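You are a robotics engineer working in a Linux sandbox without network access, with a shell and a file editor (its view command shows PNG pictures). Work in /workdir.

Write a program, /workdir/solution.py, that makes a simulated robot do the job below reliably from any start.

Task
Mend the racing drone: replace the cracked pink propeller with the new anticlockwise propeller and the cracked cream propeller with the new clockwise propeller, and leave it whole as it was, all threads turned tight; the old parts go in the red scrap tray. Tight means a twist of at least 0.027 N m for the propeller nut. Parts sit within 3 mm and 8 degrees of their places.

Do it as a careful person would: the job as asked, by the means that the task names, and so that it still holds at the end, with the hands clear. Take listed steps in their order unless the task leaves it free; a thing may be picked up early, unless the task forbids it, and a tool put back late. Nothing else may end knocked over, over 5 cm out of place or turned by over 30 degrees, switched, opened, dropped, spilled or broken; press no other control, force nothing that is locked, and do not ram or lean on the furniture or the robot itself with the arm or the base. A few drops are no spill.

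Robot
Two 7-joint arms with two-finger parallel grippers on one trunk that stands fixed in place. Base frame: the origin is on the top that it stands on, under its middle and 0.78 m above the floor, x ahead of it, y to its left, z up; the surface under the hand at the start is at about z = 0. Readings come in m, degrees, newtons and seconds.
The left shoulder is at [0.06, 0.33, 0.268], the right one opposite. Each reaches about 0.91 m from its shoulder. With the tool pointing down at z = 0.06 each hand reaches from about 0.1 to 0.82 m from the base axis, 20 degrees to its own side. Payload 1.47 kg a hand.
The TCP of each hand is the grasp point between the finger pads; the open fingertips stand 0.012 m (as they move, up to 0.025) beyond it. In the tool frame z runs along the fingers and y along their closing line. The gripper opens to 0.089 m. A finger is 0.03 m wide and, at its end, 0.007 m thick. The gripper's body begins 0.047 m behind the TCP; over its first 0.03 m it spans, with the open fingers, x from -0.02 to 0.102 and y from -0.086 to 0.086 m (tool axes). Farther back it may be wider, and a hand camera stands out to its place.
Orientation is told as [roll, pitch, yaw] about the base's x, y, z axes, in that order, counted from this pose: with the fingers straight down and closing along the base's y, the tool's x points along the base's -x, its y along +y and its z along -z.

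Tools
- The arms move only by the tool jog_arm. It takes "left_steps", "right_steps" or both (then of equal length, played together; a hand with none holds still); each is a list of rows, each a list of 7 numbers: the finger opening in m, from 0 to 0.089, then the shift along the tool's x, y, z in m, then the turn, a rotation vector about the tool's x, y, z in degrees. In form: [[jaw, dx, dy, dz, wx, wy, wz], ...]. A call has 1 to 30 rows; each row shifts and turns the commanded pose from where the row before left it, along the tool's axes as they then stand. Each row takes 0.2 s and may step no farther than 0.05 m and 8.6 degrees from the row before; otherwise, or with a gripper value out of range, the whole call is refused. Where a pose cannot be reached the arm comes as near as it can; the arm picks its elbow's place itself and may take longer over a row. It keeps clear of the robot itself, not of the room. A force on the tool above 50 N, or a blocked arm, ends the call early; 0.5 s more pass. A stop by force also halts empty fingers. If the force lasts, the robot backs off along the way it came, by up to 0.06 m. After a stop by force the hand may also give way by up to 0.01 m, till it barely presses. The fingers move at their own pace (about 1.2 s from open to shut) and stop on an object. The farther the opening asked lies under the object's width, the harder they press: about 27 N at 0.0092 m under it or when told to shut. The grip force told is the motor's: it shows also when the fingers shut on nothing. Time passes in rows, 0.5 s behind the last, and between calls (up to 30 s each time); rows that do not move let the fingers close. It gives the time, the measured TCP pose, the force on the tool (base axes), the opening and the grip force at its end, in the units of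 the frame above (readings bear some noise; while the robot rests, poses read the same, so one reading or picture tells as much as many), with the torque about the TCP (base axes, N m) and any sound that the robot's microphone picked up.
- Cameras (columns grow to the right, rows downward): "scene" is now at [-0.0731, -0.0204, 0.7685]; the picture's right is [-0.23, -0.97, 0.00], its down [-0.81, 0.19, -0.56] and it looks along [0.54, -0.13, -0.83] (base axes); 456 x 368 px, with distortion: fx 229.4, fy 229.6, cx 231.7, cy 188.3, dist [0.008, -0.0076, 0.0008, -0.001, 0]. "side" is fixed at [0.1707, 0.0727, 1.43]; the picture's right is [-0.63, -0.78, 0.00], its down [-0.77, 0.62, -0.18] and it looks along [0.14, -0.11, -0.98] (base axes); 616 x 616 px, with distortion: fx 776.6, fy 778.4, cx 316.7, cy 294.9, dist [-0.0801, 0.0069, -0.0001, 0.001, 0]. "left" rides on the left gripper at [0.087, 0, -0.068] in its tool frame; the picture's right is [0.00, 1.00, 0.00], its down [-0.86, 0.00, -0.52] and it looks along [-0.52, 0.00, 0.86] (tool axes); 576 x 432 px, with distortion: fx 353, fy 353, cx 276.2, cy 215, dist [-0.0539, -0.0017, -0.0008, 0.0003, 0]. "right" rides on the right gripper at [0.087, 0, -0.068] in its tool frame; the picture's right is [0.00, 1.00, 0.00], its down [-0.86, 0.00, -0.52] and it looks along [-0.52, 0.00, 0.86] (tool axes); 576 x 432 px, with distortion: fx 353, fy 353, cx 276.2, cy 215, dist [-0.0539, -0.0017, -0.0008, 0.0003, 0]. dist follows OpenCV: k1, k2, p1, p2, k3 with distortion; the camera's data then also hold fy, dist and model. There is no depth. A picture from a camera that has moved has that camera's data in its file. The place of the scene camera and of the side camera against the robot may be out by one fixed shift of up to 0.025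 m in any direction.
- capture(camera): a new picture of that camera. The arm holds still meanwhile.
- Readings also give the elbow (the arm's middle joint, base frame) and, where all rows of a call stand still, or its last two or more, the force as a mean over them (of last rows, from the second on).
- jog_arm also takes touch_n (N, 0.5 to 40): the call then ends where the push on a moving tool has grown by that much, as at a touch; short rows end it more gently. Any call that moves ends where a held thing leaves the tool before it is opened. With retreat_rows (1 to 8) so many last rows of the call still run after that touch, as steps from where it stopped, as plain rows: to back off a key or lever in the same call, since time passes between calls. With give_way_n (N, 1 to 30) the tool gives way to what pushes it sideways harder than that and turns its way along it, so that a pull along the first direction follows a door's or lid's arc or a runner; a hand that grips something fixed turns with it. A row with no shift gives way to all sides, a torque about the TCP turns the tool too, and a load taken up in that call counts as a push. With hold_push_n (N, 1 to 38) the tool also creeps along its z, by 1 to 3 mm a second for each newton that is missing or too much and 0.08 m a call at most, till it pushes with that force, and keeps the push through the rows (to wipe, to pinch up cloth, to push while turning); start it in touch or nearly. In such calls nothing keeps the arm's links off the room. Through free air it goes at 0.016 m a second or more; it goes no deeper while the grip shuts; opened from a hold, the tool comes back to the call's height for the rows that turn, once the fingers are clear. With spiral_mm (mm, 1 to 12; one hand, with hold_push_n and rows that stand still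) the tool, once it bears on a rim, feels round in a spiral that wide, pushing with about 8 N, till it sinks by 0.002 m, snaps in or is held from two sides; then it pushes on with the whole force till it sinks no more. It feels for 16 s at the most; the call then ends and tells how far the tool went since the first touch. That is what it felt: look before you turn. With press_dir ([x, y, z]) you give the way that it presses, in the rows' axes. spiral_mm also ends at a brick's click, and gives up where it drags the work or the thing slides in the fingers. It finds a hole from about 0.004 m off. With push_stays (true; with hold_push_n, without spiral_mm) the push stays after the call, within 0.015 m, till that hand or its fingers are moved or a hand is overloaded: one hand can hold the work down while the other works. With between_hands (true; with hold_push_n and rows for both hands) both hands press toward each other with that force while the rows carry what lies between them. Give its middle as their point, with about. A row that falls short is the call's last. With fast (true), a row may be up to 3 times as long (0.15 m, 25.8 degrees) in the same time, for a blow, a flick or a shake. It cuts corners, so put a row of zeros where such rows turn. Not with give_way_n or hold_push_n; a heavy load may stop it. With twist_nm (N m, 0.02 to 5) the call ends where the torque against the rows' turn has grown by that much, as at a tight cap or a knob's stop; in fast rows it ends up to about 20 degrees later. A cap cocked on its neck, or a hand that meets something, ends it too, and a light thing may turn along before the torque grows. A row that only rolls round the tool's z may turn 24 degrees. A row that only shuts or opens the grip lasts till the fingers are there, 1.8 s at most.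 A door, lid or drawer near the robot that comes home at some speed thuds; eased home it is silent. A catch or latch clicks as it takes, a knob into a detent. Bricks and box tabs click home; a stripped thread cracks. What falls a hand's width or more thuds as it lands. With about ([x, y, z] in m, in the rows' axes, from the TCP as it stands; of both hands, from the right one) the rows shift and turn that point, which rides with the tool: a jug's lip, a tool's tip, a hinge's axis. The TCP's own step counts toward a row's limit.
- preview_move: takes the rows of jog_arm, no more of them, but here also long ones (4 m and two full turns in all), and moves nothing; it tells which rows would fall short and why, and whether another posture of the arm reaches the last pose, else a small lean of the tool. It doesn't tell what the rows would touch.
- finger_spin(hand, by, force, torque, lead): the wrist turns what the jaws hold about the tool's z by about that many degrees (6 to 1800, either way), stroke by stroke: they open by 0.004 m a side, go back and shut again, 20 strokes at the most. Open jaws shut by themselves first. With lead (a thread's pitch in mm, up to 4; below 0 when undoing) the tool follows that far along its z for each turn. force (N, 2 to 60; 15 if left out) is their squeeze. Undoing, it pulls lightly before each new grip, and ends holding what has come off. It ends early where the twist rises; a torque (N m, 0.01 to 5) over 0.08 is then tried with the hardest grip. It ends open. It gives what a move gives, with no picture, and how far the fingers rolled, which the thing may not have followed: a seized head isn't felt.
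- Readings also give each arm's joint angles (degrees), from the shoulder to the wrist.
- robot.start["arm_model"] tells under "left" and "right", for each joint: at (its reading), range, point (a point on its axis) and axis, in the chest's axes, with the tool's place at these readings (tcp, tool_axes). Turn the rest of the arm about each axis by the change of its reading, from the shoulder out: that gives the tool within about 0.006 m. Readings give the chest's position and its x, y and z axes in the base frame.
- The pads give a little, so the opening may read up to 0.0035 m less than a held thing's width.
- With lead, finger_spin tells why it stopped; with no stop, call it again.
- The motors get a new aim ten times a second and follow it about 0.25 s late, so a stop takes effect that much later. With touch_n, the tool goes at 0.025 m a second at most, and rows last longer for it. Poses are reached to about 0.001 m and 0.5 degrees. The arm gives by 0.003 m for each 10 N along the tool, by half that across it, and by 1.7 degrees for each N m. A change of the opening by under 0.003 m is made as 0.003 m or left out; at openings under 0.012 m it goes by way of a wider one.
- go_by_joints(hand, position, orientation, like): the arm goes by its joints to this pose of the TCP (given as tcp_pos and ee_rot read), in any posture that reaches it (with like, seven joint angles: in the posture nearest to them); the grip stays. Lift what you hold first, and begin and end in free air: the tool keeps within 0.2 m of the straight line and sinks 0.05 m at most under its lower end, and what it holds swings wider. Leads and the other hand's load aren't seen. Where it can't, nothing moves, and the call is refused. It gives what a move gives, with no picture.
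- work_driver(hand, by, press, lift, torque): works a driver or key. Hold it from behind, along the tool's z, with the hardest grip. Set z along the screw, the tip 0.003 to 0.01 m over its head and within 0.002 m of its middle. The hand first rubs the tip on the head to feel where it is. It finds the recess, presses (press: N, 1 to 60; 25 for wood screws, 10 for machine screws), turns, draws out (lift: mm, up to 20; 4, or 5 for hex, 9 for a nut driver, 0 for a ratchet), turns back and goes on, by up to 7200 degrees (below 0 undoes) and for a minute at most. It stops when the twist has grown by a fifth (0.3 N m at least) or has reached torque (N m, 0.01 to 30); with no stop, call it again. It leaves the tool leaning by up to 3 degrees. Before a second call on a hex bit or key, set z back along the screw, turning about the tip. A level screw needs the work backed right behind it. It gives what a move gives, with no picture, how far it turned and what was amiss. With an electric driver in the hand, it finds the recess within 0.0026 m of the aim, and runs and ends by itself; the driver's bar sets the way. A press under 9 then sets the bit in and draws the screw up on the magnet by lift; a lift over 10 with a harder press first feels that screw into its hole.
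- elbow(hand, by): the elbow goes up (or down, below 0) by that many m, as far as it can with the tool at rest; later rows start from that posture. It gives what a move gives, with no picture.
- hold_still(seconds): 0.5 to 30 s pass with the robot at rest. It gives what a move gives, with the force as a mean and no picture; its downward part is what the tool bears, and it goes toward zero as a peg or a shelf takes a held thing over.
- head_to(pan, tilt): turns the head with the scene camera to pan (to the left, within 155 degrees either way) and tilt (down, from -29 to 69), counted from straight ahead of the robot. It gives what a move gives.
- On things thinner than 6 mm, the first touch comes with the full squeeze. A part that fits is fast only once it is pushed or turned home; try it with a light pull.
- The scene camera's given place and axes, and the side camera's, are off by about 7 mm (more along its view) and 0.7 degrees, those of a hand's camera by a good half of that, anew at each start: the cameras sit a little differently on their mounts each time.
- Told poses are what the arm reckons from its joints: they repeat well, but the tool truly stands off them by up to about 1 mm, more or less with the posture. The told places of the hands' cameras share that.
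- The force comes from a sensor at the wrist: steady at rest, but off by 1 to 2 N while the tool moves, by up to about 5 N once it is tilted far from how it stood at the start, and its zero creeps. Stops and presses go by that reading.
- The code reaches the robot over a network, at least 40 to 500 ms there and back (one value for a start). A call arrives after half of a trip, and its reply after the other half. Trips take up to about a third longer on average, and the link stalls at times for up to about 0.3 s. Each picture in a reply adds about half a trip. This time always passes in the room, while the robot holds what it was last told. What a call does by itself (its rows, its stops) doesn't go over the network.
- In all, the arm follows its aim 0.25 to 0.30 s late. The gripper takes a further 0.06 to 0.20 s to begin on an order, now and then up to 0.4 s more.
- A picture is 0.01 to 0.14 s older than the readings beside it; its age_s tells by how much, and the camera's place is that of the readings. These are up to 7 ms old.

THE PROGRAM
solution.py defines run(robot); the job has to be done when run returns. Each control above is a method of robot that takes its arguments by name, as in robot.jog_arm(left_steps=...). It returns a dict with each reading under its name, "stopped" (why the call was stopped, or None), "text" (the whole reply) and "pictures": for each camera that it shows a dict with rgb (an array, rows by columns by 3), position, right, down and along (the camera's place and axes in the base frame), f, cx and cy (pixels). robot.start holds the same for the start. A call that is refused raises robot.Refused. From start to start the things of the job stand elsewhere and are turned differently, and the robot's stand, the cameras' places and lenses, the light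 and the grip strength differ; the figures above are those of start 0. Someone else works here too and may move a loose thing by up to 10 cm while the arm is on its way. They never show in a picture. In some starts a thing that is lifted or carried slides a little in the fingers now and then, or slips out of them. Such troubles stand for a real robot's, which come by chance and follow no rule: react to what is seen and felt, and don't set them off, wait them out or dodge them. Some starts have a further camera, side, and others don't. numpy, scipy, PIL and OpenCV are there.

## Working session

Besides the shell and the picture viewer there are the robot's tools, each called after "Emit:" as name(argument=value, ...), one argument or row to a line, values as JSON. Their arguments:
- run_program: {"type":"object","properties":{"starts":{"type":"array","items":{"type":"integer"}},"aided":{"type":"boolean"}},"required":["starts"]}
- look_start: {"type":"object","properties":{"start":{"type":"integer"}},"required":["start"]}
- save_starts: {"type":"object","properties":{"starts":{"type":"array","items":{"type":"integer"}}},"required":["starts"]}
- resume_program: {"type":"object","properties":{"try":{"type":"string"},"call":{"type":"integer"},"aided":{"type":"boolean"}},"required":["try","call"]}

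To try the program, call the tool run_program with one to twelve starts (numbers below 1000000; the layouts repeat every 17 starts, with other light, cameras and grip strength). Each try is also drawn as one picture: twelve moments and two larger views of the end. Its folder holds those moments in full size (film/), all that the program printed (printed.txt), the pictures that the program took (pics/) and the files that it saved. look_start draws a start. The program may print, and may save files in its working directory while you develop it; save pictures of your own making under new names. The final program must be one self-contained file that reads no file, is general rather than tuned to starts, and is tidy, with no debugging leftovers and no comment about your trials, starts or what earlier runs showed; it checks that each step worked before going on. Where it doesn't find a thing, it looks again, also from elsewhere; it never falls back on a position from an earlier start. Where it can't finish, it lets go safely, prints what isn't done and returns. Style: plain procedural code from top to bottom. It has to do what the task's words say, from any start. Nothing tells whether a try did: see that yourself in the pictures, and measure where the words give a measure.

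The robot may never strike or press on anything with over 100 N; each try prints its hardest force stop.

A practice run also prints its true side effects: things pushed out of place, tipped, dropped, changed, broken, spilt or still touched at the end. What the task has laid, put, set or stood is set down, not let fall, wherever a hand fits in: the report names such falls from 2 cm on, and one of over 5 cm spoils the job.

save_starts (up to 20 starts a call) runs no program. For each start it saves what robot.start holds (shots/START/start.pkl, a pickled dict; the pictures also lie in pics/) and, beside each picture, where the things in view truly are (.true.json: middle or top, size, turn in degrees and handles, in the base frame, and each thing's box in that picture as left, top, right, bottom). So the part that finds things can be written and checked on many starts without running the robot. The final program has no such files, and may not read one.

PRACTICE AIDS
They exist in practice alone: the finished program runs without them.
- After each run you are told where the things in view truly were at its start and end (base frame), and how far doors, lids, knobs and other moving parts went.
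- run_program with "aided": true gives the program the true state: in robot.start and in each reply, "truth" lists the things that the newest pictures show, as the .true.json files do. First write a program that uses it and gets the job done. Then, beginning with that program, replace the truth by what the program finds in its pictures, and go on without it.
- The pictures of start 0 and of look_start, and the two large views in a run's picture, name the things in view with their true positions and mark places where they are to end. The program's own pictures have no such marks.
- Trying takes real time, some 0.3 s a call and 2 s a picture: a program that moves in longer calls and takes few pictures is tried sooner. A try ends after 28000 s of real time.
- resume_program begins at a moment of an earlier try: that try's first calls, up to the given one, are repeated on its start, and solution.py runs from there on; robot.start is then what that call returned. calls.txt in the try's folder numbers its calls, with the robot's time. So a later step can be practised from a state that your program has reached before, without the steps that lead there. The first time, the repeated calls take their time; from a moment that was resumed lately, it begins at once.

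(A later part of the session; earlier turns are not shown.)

```bash
cd /workdir && cat dev/build.sh && dev/build.sh && wc -l solution.py && sed -n 1,330p solution.py
```

```text
#!/bin/bash
cd /workdir; cat dev/r/[a-e]_*.py > dev/final.py; cat dev/final.py "$@" > solution.py; python -c "import ast;ast.parse(open('/workdir/solution.py').read())" && wc -l dev/final.py
1301 dev/final.py
1301 solution.py
"""Replaces the two cracked propellers of the racing drone.

The right hand does the work and its camera does the looking. While a nut is turned, the shut
fingers of the left hand stand between two blades as a post, so that the motor cannot spin.
Lengths are in metres, angles in degrees, places in the base frame.
"""
import cv2
import numpy as np
from scipy.optimize import least_squares
from scipy.spatial.transform import Rotation

# The robot.
SHOULDER = {'left': np.array([0.06, 0.33, 0.268]), 'right': np.array([0.06, -0.33, 0.268])}
UPRIGHT = np.diag([-1.0, 1.0, -1.0])        # the tool's axes at orientation [0, 0, 0]
LENS = np.array([0.087, 0.0, -0.068])       # the hand camera, in the tool's axes
TIPS = 0.0241                               # the shut fingertips beyond the TCP

# Finger openings.
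OPEN, PROP_SHUT, NUT_OPEN, NUT_SHUT = 0.089, 0.072, 0.016, 0.004

# Heights over the bench: the mat, a motor's spoked top, its shaft's end, the tray's rim, and the
# middle of a part that lies on the bench or the mat, hangs on its stand or sits on a motor.
MAT, WHEEL, SHAFT, RIM = 0.003, 0.0283, 0.0468, 0.025
LAID, FLAT, PEG, SEAT = 0.004, 0.007, 0.024, 0.035

# The parts' shapes.
WHEELBASE, TRACK = 0.134, 0.178             # from motor to motor, along and across the drone
TRAY_SIDE = 0.16
BLADES = {'pink': (0, 117, 231), 'cream': (0, 120, 240)}
SENSE = {'pink': 1, 'cream': -1}            # anticlockwise and clockwise
HUB_R, HUB_H = (0.003, 0.006), 0.0055       # radii of bore and rim, and the height that shows
NUT_PARTS = (((0.0053, -0.0032), (0.0053, -0.0026)),                    # flange and body, as
             ((0.0045, -0.0026), (0.0045, 0.0009), (0.0034, 0.0035)))   # radius over height
PITCH = 0.0008

# Room round each motor, counted from the drone's nose-to-tail line: where the post stands, how
# the left hand points (heading, tilt, roll), its posture and where it comes from; where a blade
# rests clear of the post and of the loose nut, and where one has to point for the propeller to
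# clear the battery straps as it goes on or off.
ROOM = {
    'pink': dict(post=42, hand=(-115, 57, -72), like=[31, 50, 0, 80, 66, 66, -52],
                 wait=(0.0, 0.16, 0.10), rest=85, blade=36),
    'cream': dict(post=147, hand=(-55, 55, -73), like=[78, 45, 2, 125, 30, -45, 65],
                  wait=(0.0, 0.10, 0.13), rest=224, blade=245),
}

# Where the search for the new propellers begins, along and across the drone.
STAND = (0.07, 0.43)

now = {}    # the robot, its last reply and what is known of the bench


class Setback(Exception):
    """A step has not worked; it may be begun again."""


# ---------------------------------------------------------------- geometry

def unit(angle):
    return np.array([np.cos(np.radians(angle)), np.sin(np.radians(angle)), 0.0])


def up(height):
    return np.array([0.0, 0.0, height])


def at(point, height):
    return np.array([point[0], point[1], height])


def direction(vector):
    return float(np.degrees(np.arctan2(vector[1], vector[0])))


def wrap(angle, period=360.0):
    return (angle + period / 2) % period - period / 2


def gap(a, b):
    return float(np.hypot(a[0] - b[0], a[1] - b[1]))


def bearing(point, hand='right'):
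    return direction(point - SHOULDER[hand])


def facing(heading, tilt=0.0, roll=0.0):
    """Tool axes: the camera lies toward heading, and the fingers lean that way by tilt."""
    return Rotation.from_euler('ZYZ', [heading + 180, tilt, -roll], degrees=True).as_matrix() @ UPRIGHT


def heading_of(axes):
    return direction(axes[:, 1]) + 90


def crossing(eye, point, other_eye, other_point):
    """Where the lines of sight from two eyes to two points come nearest."""
    sights = np.column_stack([point - eye, other_eye - other_point])
    lengths = np.linalg.lstsq(sights, other_eye - eye, rcond=None)[0]
    return (eye + other_eye + sights @ (lengths * (1, -1))) / 2


# ---------------------------------------------------------------- moves

def order(control, **arguments):
    now['reply'] = getattr(now['robot'], control)(**arguments)
    now['snapped'] = now['snapped'] or 'heard: snap' in now['reply']['text']
    return now['reply']['stopped']


def reading(name, hand='right'):
    return np.array(now['reply'][hand + '_' + name])


def pose(hand='right'):
    axes = Rotation.from_euler('xyz', reading('ee_rot', hand), degrees=True).as_matrix() @ UPRIGHT
    return reading('tcp_pos', hand), axes


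def here():
    return pose()[0]


def aim(hand='right'):
    """The commanded pose, drawn toward the measured one so that no offset builds up."""
    (point, axes), (seen, seen_axes) = now[hand + ' aim'], pose(hand)
    turn = Rotation.from_matrix(axes.T @ seen_axes).as_rotvec()
    return point + 0.4 * (seen - point), axes @ Rotation.from_rotvec(0.4 * turn).as_matrix()


def row(jaw, shift=(0, 0, 0), turn=(0, 0, 0)):
    return [jaw, *shift, *turn]


def jog(rows, hand='right', **options):
    """Plays the rows and follows the commanded pose; tells whether something stopped them."""
    point, axes = aim(hand)
    for first in range(0, len(rows), 30):
        part = np.array(rows[first:first + 30], float)
        now[hand + ' jaw'] = part[-1, 0]
        stopped = order('jog_arm', **{hand + '_steps': part.tolist()}, **options)
        for step in part:
            point, axes = point + axes @ step[1:4], axes @ Rotation.from_rotvec(step[4:], degrees=True).as_matrix()
        astray = stopped or 'hold_push_n' in options or np.linalg.norm(point - pose(hand)[0]) > 0.008
        now[hand + ' aim'] = pose(hand) if astray else (point, axes)
        if stopped:
            return True
    return False


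def grip(jaw):
    jog([row(jaw)])
    return float(reading('width'))


def glide(point, axes=None, hand='right', step=0.04, jaw=None, **options):
    """Moves the TCP along a straight line; tells whether something stopped it."""
    origin, start = aim(hand)
    turn = Rotation.from_matrix(start.T @ (start if axes is None else axes)).as_rotvec(degrees=True)
    count = int(np.ceil(max(np.linalg.norm(point - origin) / step, np.linalg.norm(turn) / 8, 1)))
    rows = []
    for k in range(count):
        frame = start @ Rotation.from_rotvec(turn * k / count, degrees=True).as_matrix()
        rows.append(row(now[hand + ' jaw'] if jaw is None else jaw, frame.T @ (point - origin) / count, turn / count))
    return jog(rows, hand, **options)


def check_load():
    """Notes where the right hand has lost what it carried."""
    least = now['right jaw'] + min(0.0015, now['right jaw'] + 0.0005)
    if now['load'] and (reading('width') < least or 'left the tool' in (now['reply']['stopped'] or '')):
        load, now['load'] = now['load'], None
        now['loose ' + load] = at(here(), 0.0)
        raise Setback('the %s slipped out of the fingers' % load)


def touch(point, axes=None, force=1.5, step=0.001):
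    """Moves the right hand gently, up to a touch; tells whether there was one."""
    stopped = glide(point, axes, step=step, touch_n=force)
    check_load()
    return stopped


def in_reach(point, axes):
    return np.linalg.norm(point + up(0.03) - 0.24 * axes[:, 2] - SHOULDER['right']) < 0.722


def wrist_turn(point, axes):
    return wrap(heading_of(axes) - bearing(point))


def halfway(point, axes):
    """The pose midway to this one, turned the way round that the right wrist allows."""
    half = (here() + point) / 2
    return half, facing(bearing(half) + (wrist_turn(*pose()) + wrist_turn(point, axes)) / 2)


def move(point, axes=None, **options):
    """Moves the right hand through free air."""
    if axes is not None:
        turn = wrist_turn(point, axes) - wrist_turn(*pose()) + wrap(bearing(point) - bearing(here()))
        if abs(turn) > 150:
            move(*halfway(point, axes), **options)
            return move(point, axes, **options)
    stopped = glide(point, axes, **options)
    check_load()
    if stopped or np.linalg.norm(here() - point) > 0.015:
        raise Setback('the right hand does not get where it should')


def go_by_joints(hand, point, axes, like=None):
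    """Goes into a posture, by default with the elbow straight up; tells whether there was a way."""
    if like is None:
        side = 1 if hand == 'right' else -1
        wrist = bearing(point - 0.24 * axes[:, 2], hand)
        like = [side * wrist, 15, 0, 110, 0, 70, -side * wrap(heading_of(axes) - wrist)]
    turn = Rotation.from_matrix(axes @ UPRIGHT).as_euler('xyz', degrees=True)
    try:
        stopped = order('go_by_joints', hand=hand, position=[float(v) for v in point],
                        orientation=turn.tolist(), like=[float(v) for v in like])
    except now['robot'].Refused:
        return False
    now[hand + ' aim'] = pose(hand) if stopped else (point, axes)
    if stopped:
        raise Setback('the %s arm met something on its way' % hand)
    return True


def swing(point, axes):
    """Moves the empty right hand by its joints, in legs too short to arc out to the shelf."""
    if gap(here(), point) > 0.3:
        swing(*halfway(point, axes))
    if not go_by_joints('right', point, axes) and glide(point, axes):
        raise Setback('the right hand met something on its way')


def push_felt():
    """The upward force on the right tool, at rest."""
    order('hold_still', seconds=0.5)
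    return float(reading('ft_force')[2])


def feel_round(radius, unloaded):
    """Presses lightly on what is held and spirals outward to find the shaft; tells how far it sank."""
    point, axes = pose()
    path = [radius * min(1, 0.35 + s) * (s > 0) * unit(720 * s) for s in np.linspace(0, 1, 31)]
    jog([row(now['right jaw'], axes.T @ shift) for shift in np.diff(path, axis=0)],
        hold_push_n=max(unloaded + 1.8, 1), press_dir=(axes.T @ up(-1)).tolist())
    check_load()
    return point[2] - here()[2]


# ---------------------------------------------------------------- pictures

def placed(picture, offset):
    """The picture with its camera shifted and turned by offset (m and radians, camera axes)."""
    axes = np.column_stack([picture['right'], picture['down'], picture['along']])
    return dict(picture, eye=picture['position'] + axes @ offset[:3],
                axes=axes @ Rotation.from_rotvec(offset[3:]).as_matrix())


def pixels(picture, points):
    seen = (np.asarray(points) - picture['eye']) @ picture['axes']
    depth = np.maximum(seen[..., 2], 1e-3)
    x, y = seen[..., 0] / depth, seen[..., 1] / depth
    k1, k2, p1, p2, k3 = picture['dist']
    r = np.minimum(x * x + y * y, 2.5)
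    bend = 1 + r * (k1 + r * (k2 + r * k3))
    u = x * bend + 2 * p1 * x * y + p2 * (r + 2 * x * x)
    v = y * bend + 2 * p2 * x * y + p1 * (r + 2 * y * y)
    return np.stack([picture['f'] * u + picture['cx'], picture['fy'] * v + picture['cy']], -1)


def colours(picture, points):
    """The picture's colours at a grid of points; black outside the picture."""
    where = pixels(picture, points).astype(np.float32)
    return cv2.remap(picture['rgb'], where[..., 0], where[..., 1], cv2.INTER_LINEAR).astype(np.float32)


def square(half, pitch):
    """A level grid of points round the origin, indexed by x and y."""
    line = np.arange(-round(half / pitch), round(half / pitch) + 1) * pitch
    return np.stack(np.meshgrid(line, line, [0.0], indexing='ij'), -1)[:, :, 0]


def blur(image, sigma):
    return cv2.GaussianBlur(image, (0, 0), sigma)


def summit(score, points):
    """The point of the highest score, refined between the grid's points."""
    i, j = np.unravel_index(np.argmax(score[1:-1, 1:-1]), np.subtract(score.shape, 2))
    point = points[i + 1, j + 1].copy()
    for (a, b, c), step in ((score[i:i + 3, j + 1], points[1, 0]), (score[i + 1, j:j + 3], points[0, 1])):
        point += (step - points[0, 0]) * np.clip((a - c) / min(2 * (a - 2 * b + c), -1e-9), -1, 1)
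    return point


def find_wheel(picture, guess, reach):
    """The middle of a motor's twelve-spoked top, and how well it matches."""
    pitch, size = 0.0003, 50
    points = at(guess, WHEEL) + square(reach + size * pitch, pitch)
    grey = np.log(blur(colours(picture, points).min(-1), 1) + 12)
    grey -= blur(grey, 4)
    grey /= np.sqrt(blur(grey ** 2, 8) + 0.03)
    x, y, _ = np.moveaxis(square(size * pitch, pitch), -1, 0)
    radius, angle = np.hypot(x, y), np.degrees(np.arctan2(y, x))
    view = picture['eye'] - at(guess, WHEEL)
    shows = np.min([np.hypot(x + height * view[0] / view[2], y + height * view[1] / view[2])
                    for height in (0.0, 0.005, 0.01)], 0) > 0.007      # past the hub and the nut
    best = -1
    for turn in range(0, 30, 3):
        spokes = np.abs(radius * np.radians(wrap(angle - turn, 30))) < 0.0007
        shape = blur(((spokes | (radius > 0.0122)) & (radius < 0.0134)).astype(np.float32), 1.5)
        shape = (shape - blur(shape, 4)) * shows
        best = np.maximum(best, cv2.matchTemplate(grey, shape.astype(np.float32), cv2.TM_CCORR_NORMED))
    return summit(best, points[size:-size, size:-size]), float(best.max())


def shifted(image, shift):
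    """The image read at a place that lies off by shift (in grid steps along x and y)."""
    matrix = np.float32([[1, 0, -shift[1]], [0, 1, -shift[0]]])
    return cv2.warpAffine(image, matrix, image.shape[1::-1], borderMode=cv2.BORDER_REPLICATE)


def tint(image, kind):
    """Cues in which a blade outdoes its surroundings, and where its colour is likely."""
    red, green, blue = np.moveaxis(np.log(image + 15), -1, 0)
    if kind == 'pink':
        pink = np.clip(np.minimum(red - green, 2.5 * (blue - green) + 0.1), 0, 0.3)
```

```bash
cd /workdir && sed -n 330,760p solution.py
```

```text
        pink = np.clip(np.minimum(red - green, 2.5 * (blue - green) + 0.1), 0, 0.3)
        return np.dstack([pink / 0.12, np.clip(blue - green, -0.1, 0.2) / 0.1]), np.clip((red - green) / 0.1, 0, 1)
    yellow = np.minimum(red, green) - blue
    likely = np.minimum(np.minimum(yellow + 0.35, 0.7 - yellow), np.minimum(0.35 - red + green, green - 4.0))
    return np.dstack([yellow / 0.07, red / 0.3, green / 0.4]), np.clip(likely / 0.15, 0, 1)


def find_stars(picture, kind, guess, reach, least=0.5):
    """Middle, blade direction and score of each three-bladed star at the height of guess, best first."""
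    pitch = 0.001 if reach < 0.04 else 0.002
    size = round(0.07 / pitch)
    points = guess + square(reach + 0.071, pitch)
    cues, likely = (blur(layer, 0.0018 / pitch) for layer in tint(blur(colours(picture, points), 0.6), kind))
    maps = []
    for angle in range(0, 360, 3):
        aside = 0.010 * unit(angle + 90) / pitch
        ridge = (cues - np.maximum(shifted(cues, aside), shifted(cues, -aside))).max(-1)
        ridge = np.tanh(np.minimum(ridge, ridge * likely))
        maps.append(sum(shifted(ridge, r * unit(angle) / pitch)[size:-size, size:-size]
                        for r in np.linspace(0.014, 0.062, 9)) / 9)
    blades = np.array([np.roll(maps, -(angle // 3), 0) for angle in BLADES[kind]])
    score = 0.8 * blades.mean(0) + 0.2 * blades.min(0)
    points, stars = points[size:-size, size:-size], []
    while score.max() > least:
        best = int(np.argmax(score.max((1, 2))))
        a, b, c = (score[(best + k) % 120].max() for k in (-1, 0, 1))
        blade = 3 * best + 3 * (a - c) / min(2 * (a - 2 * b + c), -1e-9) + np.mean(BLADES[kind]) - 122.5
        stars.append((summit(score[best], points), float(blade), float(b)))
        score[:, np.linalg.norm(points - stars[-1][0], axis=-1) < 0.08] = 0
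    return stars


def painted_out(picture, kind, motor):
    """The picture without the propeller that sits on this motor."""
    rgb = picture['rgb'].copy()
    outline = ((-0.006, 0.007), (0.025, 0.01), (0.068, 0.006), (0.068, -0.006), (0.025, -0.01), (-0.006, -0.007))
    for hub, blade, _ in find_stars(picture, kind, at(motor, SEAT), 0.025, 0.4)[:1]:
        for angle in np.add(BLADES[kind], blade + 122.5 - np.mean(BLADES[kind])):
            corners = [hub + radius * unit(angle) + side * unit(angle + 90) for radius, side in outline]
            cv2.fillConvexPoly(rgb, np.int32(pixels(picture, corners)), (40, 40, 40))
    return dict(picture, rgb=rgb)


def fit_star(pictures, kind, guess):
    """Middle, blades (as vectors) and score of a propeller that lies anyhow, near the first sight of guess."""
    layers = [dict(picture, rgb=blur(np.dstack(tint(blur(picture['rgb'].astype(np.float32), 0.7), kind)), 1.5))
              for picture in pictures]

    def spokes(poses):
        spin = poses[:, 5:] + np.radians(BLADES[kind])
        lean = Rotation.from_rotvec(poses[:, 3:] * (1, 1, 0)).as_matrix()
        return np.dstack([np.cos(spin), np.sin(spin), 0 * spin]) @ lean.transpose(0, 2, 1)

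    def scores(poses):
        blades, total = spokes(poses)[:, :, None], 0
        points = poses[:, None, None, :3] + np.linspace(0.012, 0.06, 6)[:, None] * blades
        for layer in layers:
            aside = np.cross(blades, layer['eye'] - guess)
            aside *= 0.01 / np.linalg.norm(aside, axis=-1, keepdims=True)
            on, left, right = (colours(layer, (points + k * aside).reshape(len(poses), -1, 3)) for k in (0, 1, -1))
            ridge = (on - np.maximum(left, right))[..., :-1].max(-1)
            total = total + np.tanh(np.clip(ridge, 0, None) * on[..., -1]).mean(1)
        lowest = poses[:, 2] + 0.062 * blades[:, :, 0, 2].min(1)
        return total / len(layers) + 20 * np.minimum(lowest + 0.002, 0)

    chance, sight = np.random.default_rng(0), pictures[0]['eye'] - guess
    poses = np.c_[guess + chance.uniform(-0.02, 0.04, (20000, 1)) * sight / sight[2], np.zeros((20000, 3))]
    poses += (0.012, 0.012, 0.012, 0.45, 0.45, 2.0) * chance.normal(size=poses.shape)
    spread = np.array([0.0084, 0.0084, 0.0084, 0.31, 0.31, 0.21])
    for count in (400, 200, 100, 50, 30, 20, 10, 10):
        best, spread = poses[np.argsort(-scores(poses))[:count]], 0.7 * spread
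        poses = np.vstack([best, np.tile(best, (15, 1)) + spread * chance.normal(size=(15 * count, 6))])
    return best[0, :3], spokes(best)[0], float(scores(best)[0])


def sweep(picture, hub, blade):
    """The angle by which the inner parts of the blades lie anticlockwise of their tips, on a dark ground."""
    radii, sides, angles = np.linspace(0.02, 0.062, 85), np.linspace(-0.012, 0.012, 97), 0
    for angle in blade + np.array([3, 123, 243]):
        strip = hub + radii[:, None, None] * unit(angle) + sides[:, None] * unit(angle + 90)
        red, _, blue = np.moveaxis(np.log(colours(picture, strip) + 15), -1, 0)
        cue = red - 0.6 * blue
        inside = cue > np.mean(np.percentile(cue, (10, 90)))
        angles = angles + np.degrees(inside @ sides / np.maximum(inside.sum(1), 1) / radii) / 3
    return float(angles[:28].mean() - angles[64:].mean())


def cracks(picture, hub, blade):
    """How strongly dark lines cross a propeller's blades."""
    depths = []
    for angle in (blade, blade + 120, blade + 240):
        strip = (hub + np.linspace(0.02, 0.058, 77)[:, None, None] * unit(angle + 2.5)
                 + np.linspace(-0.003, 0.003, 7)[:, None] * unit(angle + 90))
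        light = np.log(colours(picture, strip).sum(-1) + 45)
        depths.append(np.mean(cv2.morphologyEx(light, cv2.MORPH_BLACKHAT, np.ones((11, 1))) ** 2) ** 0.5)
    return float(np.median(depths))


def find_patch(picture, colour, guess, reach):
    """Middle, turn and sides of the outline of the largest blue or red thing at the height of guess."""
    pitch = 0.002
    points = guess + square(reach, pitch)
    red, green, blue = np.moveaxis(blur(colours(picture, points), 1) + 5, -1, 0)
    if colour == 'blue':
        mask = (blue > 1.7 * red) & (green > 1.3 * red) & (blue > 70)
    else:
        mask = (red > 1.6 * green) & (red > 1.6 * blue) & (green < 1.4 * blue) & (red > 40)
    mask = cv2.morphologyEx(mask.astype(np.uint8), cv2.MORPH_CLOSE, np.ones((5, 5)))
    mask = cv2.morphologyEx(mask, cv2.MORPH_OPEN, np.ones((5, 5)))
    mask = cv2.morphologyEx(mask, cv2.MORPH_CLOSE, np.ones((15, 15)))
    outlines = cv2.findContours(mask, cv2.RETR_EXTERNAL, cv2.CHAIN_APPROX_NONE)[0]
    if not outlines:
        return guess, 0.0, np.zeros(2)
    (j, i), sides, turn = cv2.minAreaRect(max(outlines, key=cv2.contourArea))
    return points[0, 0] + pitch * np.array([i, j, 0]), -turn, pitch * np.sort(sides)


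def find_hub(picture, guess, reach):
    """The middle of a hub's top, by its bore, its rim and its foot, and how well they match."""
    pitch, size = 0.0002, 70
    points = guess + square(reach + size * pitch, pitch)
    along_x, along_y = np.gradient(blur(np.log(colours(picture, points) + 15), 1.5), axis=(0, 1))
    strength = ((along_x ** 2 + along_y ** 2).sum(-1, keepdims=True) + 0.0004) ** 0.8
    edges = np.dstack([(along_x ** 2 - along_y ** 2).sum(-1), 2 * (along_x * along_y).sum(-1)]) / strength
    view = picture['eye'] - guess
    foot = at(view, 0.0) * HUB_H / view[2]
    shape = 0
    for middle, radius in ((0 * foot, HUB_R[0]), (0 * foot, HUB_R[1]), (foot, HUB_R[1])):
        spoke = square(size * pitch, pitch) - middle
        ring = np.exp(-((np.linalg.norm(spoke, axis=-1) - radius) / 0.0003) ** 2) * (spoke @ middle >= 0)
        angle = 2 * np.arctan2(spoke[..., 1], spoke[..., 0])
        shape = shape + np.dstack([ring * np.cos(angle), ring * np.sin(angle)])
    score = cv2.matchTemplate(edges.astype(np.float32), shape.astype(np.float32), cv2.TM_CCORR) / 900
    return summit(score, points[size:-size, size:-size]), float(score.max())


def nut_shape(view, axis, pitch, size):
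    """The outline that a nut with this axis has on the level of its middle, seen along view."""
    across = np.cross(axis, unit(direction(axis) + 90))
    angle = np.linspace(0, 2 * np.pi, 24)[:, None]
    ring = np.cos(angle) * across + np.sin(angle) * np.cross(axis, across)
    shape = np.zeros((2 * size + 1, 2 * size + 1), np.uint8)
    for part in NUT_PARTS:
        points = np.vstack([radius * ring + height * axis for radius, height in part])
        flat = (points - points[:, 2:] * view / view[2])[:, 1::-1] / pitch + size
        cv2.fillConvexPoly(shape, cv2.convexHull(np.int32(16 * flat)), 255, cv2.LINE_AA, 4)
    return shape.astype(np.float32) / 255


def find_nut(pictures, guess, reach, ruled_out=()):
    """Middle, axis (toward its top) and score of a nut on the blue mat, by its outline in all pictures."""
    pitch, band, turns = (0.0003, 15, 36) if reach < 0.03 else (0.0008, 11, 4)
    size, guess = round(0.015 / pitch), at(guess, FLAT)
    points = guess + square(reach + size * pitch, pitch)
    masks = []
    for picture in pictures:
        red, green, blue = np.moveaxis(colours(picture, points), -1, 0)
        masks.append(np.clip(2.6 - 5 * blur(blue - red, 0.7) / max(np.percentile(blue - red, 70), 20), 0, 1))
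    points, best = points[size:-size, size:-size], (guess, up(1), -1.0)
    for axis in [up(1), up(-1)] + [unit(360 * k / turns) for k in range(turns)]:
        score = -sum(np.linalg.norm(points - place, axis=-1) < 0.012 for place in ruled_out)
        for picture, mask in zip(pictures, masks):
            shape = nut_shape(picture['eye'] - guess, axis, pitch, size)
            kernel = (2 * shape - cv2.dilate(shape, np.ones((band, band)))) / shape.sum()
            score = score + cv2.matchTemplate(mask, kernel, cv2.TM_CCORR) / len(pictures)
        if score.max() > best[2]:
            best = (summit(score, points), axis, float(score.max()))
    return best


# ---------------------------------------------------------------- finding things

def look(camera='right'):
    picture = now['robot'].capture(camera=camera)['pictures'][camera]
    return placed(picture, now['mount'] if camera == 'right' else np.zeros(6))


def level(above):
    """A height counted from the end of the motors' shafts."""
    return now['shaft'] + above


def along_drone(aft, across, height=0.0):
    return aft * unit(now['aft']) + across * unit(now['aft'] + 90) + up(height)


def beside_drone(aft, across):
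    """A place counted from midway between the two motors; across is positive toward the far side."""
    return (now['pink'] + now['cream']) / 2 + along_drone(aft, across)


def off_drone(point):
    """How far the point lies from the drone's middle."""
    return gap(point, beside_drone(0, TRACK / 2))


def parking():
    """The free place on the mat where a nut waits."""
    return beside_drone(0.004, -0.065)


def clearing():
    """The free place beside the mat where a dropped propeller is laid flat."""
    return beside_drone(0.058, -0.232)


def off_shelf(point):
    """The nearest place where the raised arm stays in front of the shelf."""
    return np.array([min(point[0], now['pink'][0]), point[1], point[2]])


def withdraw():
    """Rises over the drone."""
    if here()[2] < level(0.07):
        move(at(here(), max(here()[2], level(0.045))), step=0.02)
        move(at(off_shelf(here()), level(0.08)), step=0.02)


def overhead(point, height):
    """A picture from straight above the point."""
    withdraw()
    axes = facing(bearing(point), 31)
    swing(at(point, height) - axes @ LENS, axes)
    return look()


def find_mat():
    for pan in (None, -15, 15, -40):
        if pan is not None:
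            order('head_to', pan=pan, tilt=56)
        middle, _, sides = find_patch(look('scene'), 'blue', np.array([0.4, -0.1, MAT]), 0.55)
        if sides[0] > 0.2:
            return middle
    raise Setback('the repair mat is not to be seen')


def find_drone(around, cracked=False):
    """Finds the motors on the drone's left by the propellers: pink at the tail, cream at the nose."""
    for shift in ((-0.04, 0.02, 0), (-0.06, -0.06, 0), (-0.06, 0.10, 0), (-0.12, 0.02, 0), (0.02, 0.02, 0)):
        picture = overhead(around + shift, 0.34)
        stars = {kind: find_stars(picture, kind, at(around + shift, SEAT), 0.22) for kind in ROOM}
        for pair in ((pink, cream) for pink in stars['pink'] for cream in stars['cream']):
            (pink, _, _), (cream, _, _) = pair
            if abs(gap(pink, cream) - WHEELBASE) > 0.012:
                continue
            across = TRACK * unit(direction(pink - cream) + 90)
            for side in (1, -1):
                if not any(gap(hub + side * across, star[0]) < 0.015
                           for kind, hub in (('pink', pink), ('cream', cream)) for star in stars[kind]):
                    continue
                if not cracked or side == 1 and all(cracks(picture, *star[:2]) > 0.032 for star in pair):
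                    now['pink'], now['cream'] = (at(hub - (side < 0) * across, 0.0) for hub in (pink, cream))
                    now['aft'] = direction(pink - cream)
                    return
    raise Setback('the drone is not to be seen with its cracked propellers toward the right arm')


def calibrate():
    """Finds how the hand camera really sits, from one motor seen from all round."""
    grip(0.03)
    pictures = []
    for turn, shaft in ((135, (0.02, 0, 0.17)), (135, (0, 0, 0.05)), (45, (0, 0, 0.05)), (-45, (0, 0, 0.05)),
                        (-135, (0, 0, 0.05)), (-90, (0.05, 0.06, 0.08)), (-90, (0.05, -0.06, 0.08)),
                        (-90, (0.07, 0, 0.15))):
        axes = facing(bearing(now['cream']) + turn)
        swing(at(now['cream'], SHAFT) - axes @ shaft, axes)
        pictures.append(look())
        if find_wheel(pictures[-1], now['cream'], 0.025)[1] < 0.22:
            raise Setback('the motor is no longer where it was')

    def misses(unknown):
        motor = at(unknown[6:], WHEEL)
        views = [placed(picture, unknown[:6]) for picture in pictures]
        errors = [(pixels(view, motor) - spot) * np.linalg.norm(motor - view['eye']) / view['f']
                  for view, spot in zip(views, spots)]
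        return np.r_[np.ravel(errors) / 0.0004, unknown[:3] / 0.005, unknown[3:6] / 0.008]

    unknown = np.r_[np.zeros(6), now['cream'][:2]]
    for reach in (0.018, 0.003):
        views = [placed(picture, unknown[:6]) for picture in pictures]
        spots = [pixels(view, find_wheel(view, unknown[6:], reach)[0]) for view in views]
        unknown = least_squares(misses, unknown, loss='soft_l1', x_scale=0.001).x
    if np.sum(np.abs(misses(unknown)[:-6]) > 3) > 2:
        raise Setback('the views of the motor do not agree')
    now['mount'], now['cream'] = unknown[:6], at(unknown[6:], 0.0)


def see_motor(kind, picture, reach=0.015, least=0.26):
    """Updates the motor's place; tells whether it is in the picture."""
    place, score = find_wheel(picture, now[kind], reach)
    if score > least:
        now[kind] = at(place, 0.0)
    return score > least


def see_blade(kind, picture):
    """Where a blade on the motor points; None if it carries no propeller."""
    stars = find_stars(picture, kind, at(now[kind], SEAT), 0.008)
    return stars[0][1] if stars else None


def work_heading(kind):
    """The middle of the wrist's strokes, in which the hand camera keeps off the drone."""
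    return bearing(now[kind]) - 95


def visit(kind):
    """Hovers over the motor, updates its place and tells where a blade points."""
    for turn in (0, 30, -30, 0):
        axes, expected = facing(work_heading(kind) + turn), now[kind]
        if gap(here(), expected) > 0.02:
            withdraw()
            swing(at(expected, level(0.08)), axes)
            glide(at(expected, level(0.043)), axes, jaw=0.03, step=0.005, touch_n=3)
        else:
            move(at(expected, level(0.043)), axes, jaw=0.03, step=0.01)
        picture = look()
        if not see_motor(kind, picture):
            find_drone(beside_drone(0.03, TRACK / 2))
        elif gap(now[kind], expected) < 0.01:
            return see_blade(kind, picture)
    raise Setback('the %s motor is not to be seen' % kind)


def find_tray():
    for place in ((0.0, -0.22), (0.04, -0.36), (-0.06, -0.10), (0.0, 0.42)):
        guess = at(beside_drone(*place), RIM)
        middle, _, sides = find_patch(overhead(guess, 0.34), 'red', guess, 0.3)
        if sides[0] > 0.07:
            now['tray'] = middle
            return
    raise Setback('the red scrap tray is not to be seen')


def in_tray(point):
    return gap(point, now['tray']) < 0.055


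def see_loose(kind, point, height):
    """A picture from above without the sound propeller of this colour on the drone's far side."""
    return painted_out(overhead(point, height), kind, now[kind] + along_drone(0, TRACK))


def find_new(kind):
    """The new propeller: its middle, a blade and the eye that saw it."""
    for place in (STAND, (0.0, 0.52), (0.04, 0.30), (-0.08, 0.40)):
        picture = see_loose(kind, off_shelf(beside_drone(*place)), 0.36)
        for hub, blade, _ in find_stars(picture, kind, at(picture['eye'], PEG), 0.22):
            if off_drone(hub) > 0.14:
                return hub, blade, picture['eye']
    raise Setback('the new %s propeller is not to be seen' % kind)


def find_dropped(kind, wanted):
    """Middle and blades (as vectors) of a propeller that lies anyhow, at a wanted place."""
    grip(OPEN)
    hub, blades, score = None, None, 0.0
    for shift in ((0, 0), (-0.04, 0.10), (-0.04, -0.10), (0.04, 0.20), (0, -0.20)):
        first = see_loose(kind, off_shelf(now['loose propeller'] + along_drone(*shift)), 0.36)
        stars = find_stars(first, kind, at(first['eye'], PEG), 0.22, 0.21)
        for guess in [star[0] for star in stars if wanted(star[0])][:2]:
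            if score < 0.72:
                others = [see_loose(kind, off_shelf(guess) + 0.065 * unit(bearing(guess) + turn), 0.3)
                          for turn in (110, -110)]
                fit = fit_star([first] + others, kind, guess)
                if fit[2] > score and wanted(fit[0]):
                    hub, blades, score = fit
        if score >= 0.72:
            break
    if score < 0.6:
        raise Setback('the dropped %s propeller is not to be seen' % kind)
    now['loose propeller'] = at(hub, 0.0)
    return hub, blades


def see_laid(kind):
    """Middle and blade of the propeller in the clearing, and whether it lies the right way up."""
    grip(OPEN)
    hub = at(clearing(), LAID)
    for height, reach in ((0.26, 0.07), (0.2, 0.02)):
        picture = overhead(hub, height)
        stars = find_stars(picture, kind, hub, reach, 0.7)
        if not stars:
            raise Setback('the %s propeller does not lie flat' % kind)
        hub, blade, _ = stars[0]
    top, score = find_hub(picture, hub + up(0.003), 0.006)
    hub = at(top, LAID) if score > 0.13 else hub
    return hub, blade, SENSE[kind] * sweep(picture, hub, blade) > 0.1


def see_nut():
    """Middle and axis of the loose nut; searches the mat if it is not where it was left."""
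    guess, ruled_out = now['loose nut'], []
    for shift in ((0, 0), (0.04, -0.04), (-0.04, 0.03), (0.04, 0.08), (0, 0)):
        withdraw()
        grip(0.03)
        by_body = (guess - beside_drone(0, 0)) @ along_drone(0, 1) > 0.01
        turns, height = ((-50, -90, -130), 0.075) if by_body else ((45, -45, -135), 0.03)
        swing(at(guess, level(0.08)), facing(bearing(guess) + turns[0]))
        pictures = []
        for turn in turns:
            axes = facing(bearing(guess) + turn)
            if glide(at(guess, level(height)) - 0.01 * axes[:, 0], axes, step=0.005, touch_n=4):
                break
            pictures.append(look())
        else:
            middle, axis, score = find_nut(pictures, guess, 0.012)
            if score > 0.6:
                now['loose nut'] = at(middle, 0.0)
                return middle, axis
        place = now['loose nut'] + along_drone(*shift)
        withdraw()
        grip(OPEN)
        guess = find_nut([overhead(place, 0.24)], place, 0.15, ruled_out)[0]
        ruled_out.append(guess)
    raise Setback('the nut is not to be seen')


# ---------------------------------------------------------------- the left hand as a post

def stow_left():
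    point, axes = np.array([0.2, 0.55, 0.25]), facing(-30)
    if not go_by_joints('left', point, axes):
        glide(pose('left')[0] + (0, 0.12, 0.03), hand='left')
        if not go_by_joints('left', point, axes):
            raise Setback('the left arm finds no way aside')


def block(kind):
    """Stands the left fingers between two blades."""
    room = ROOM[kind]
```

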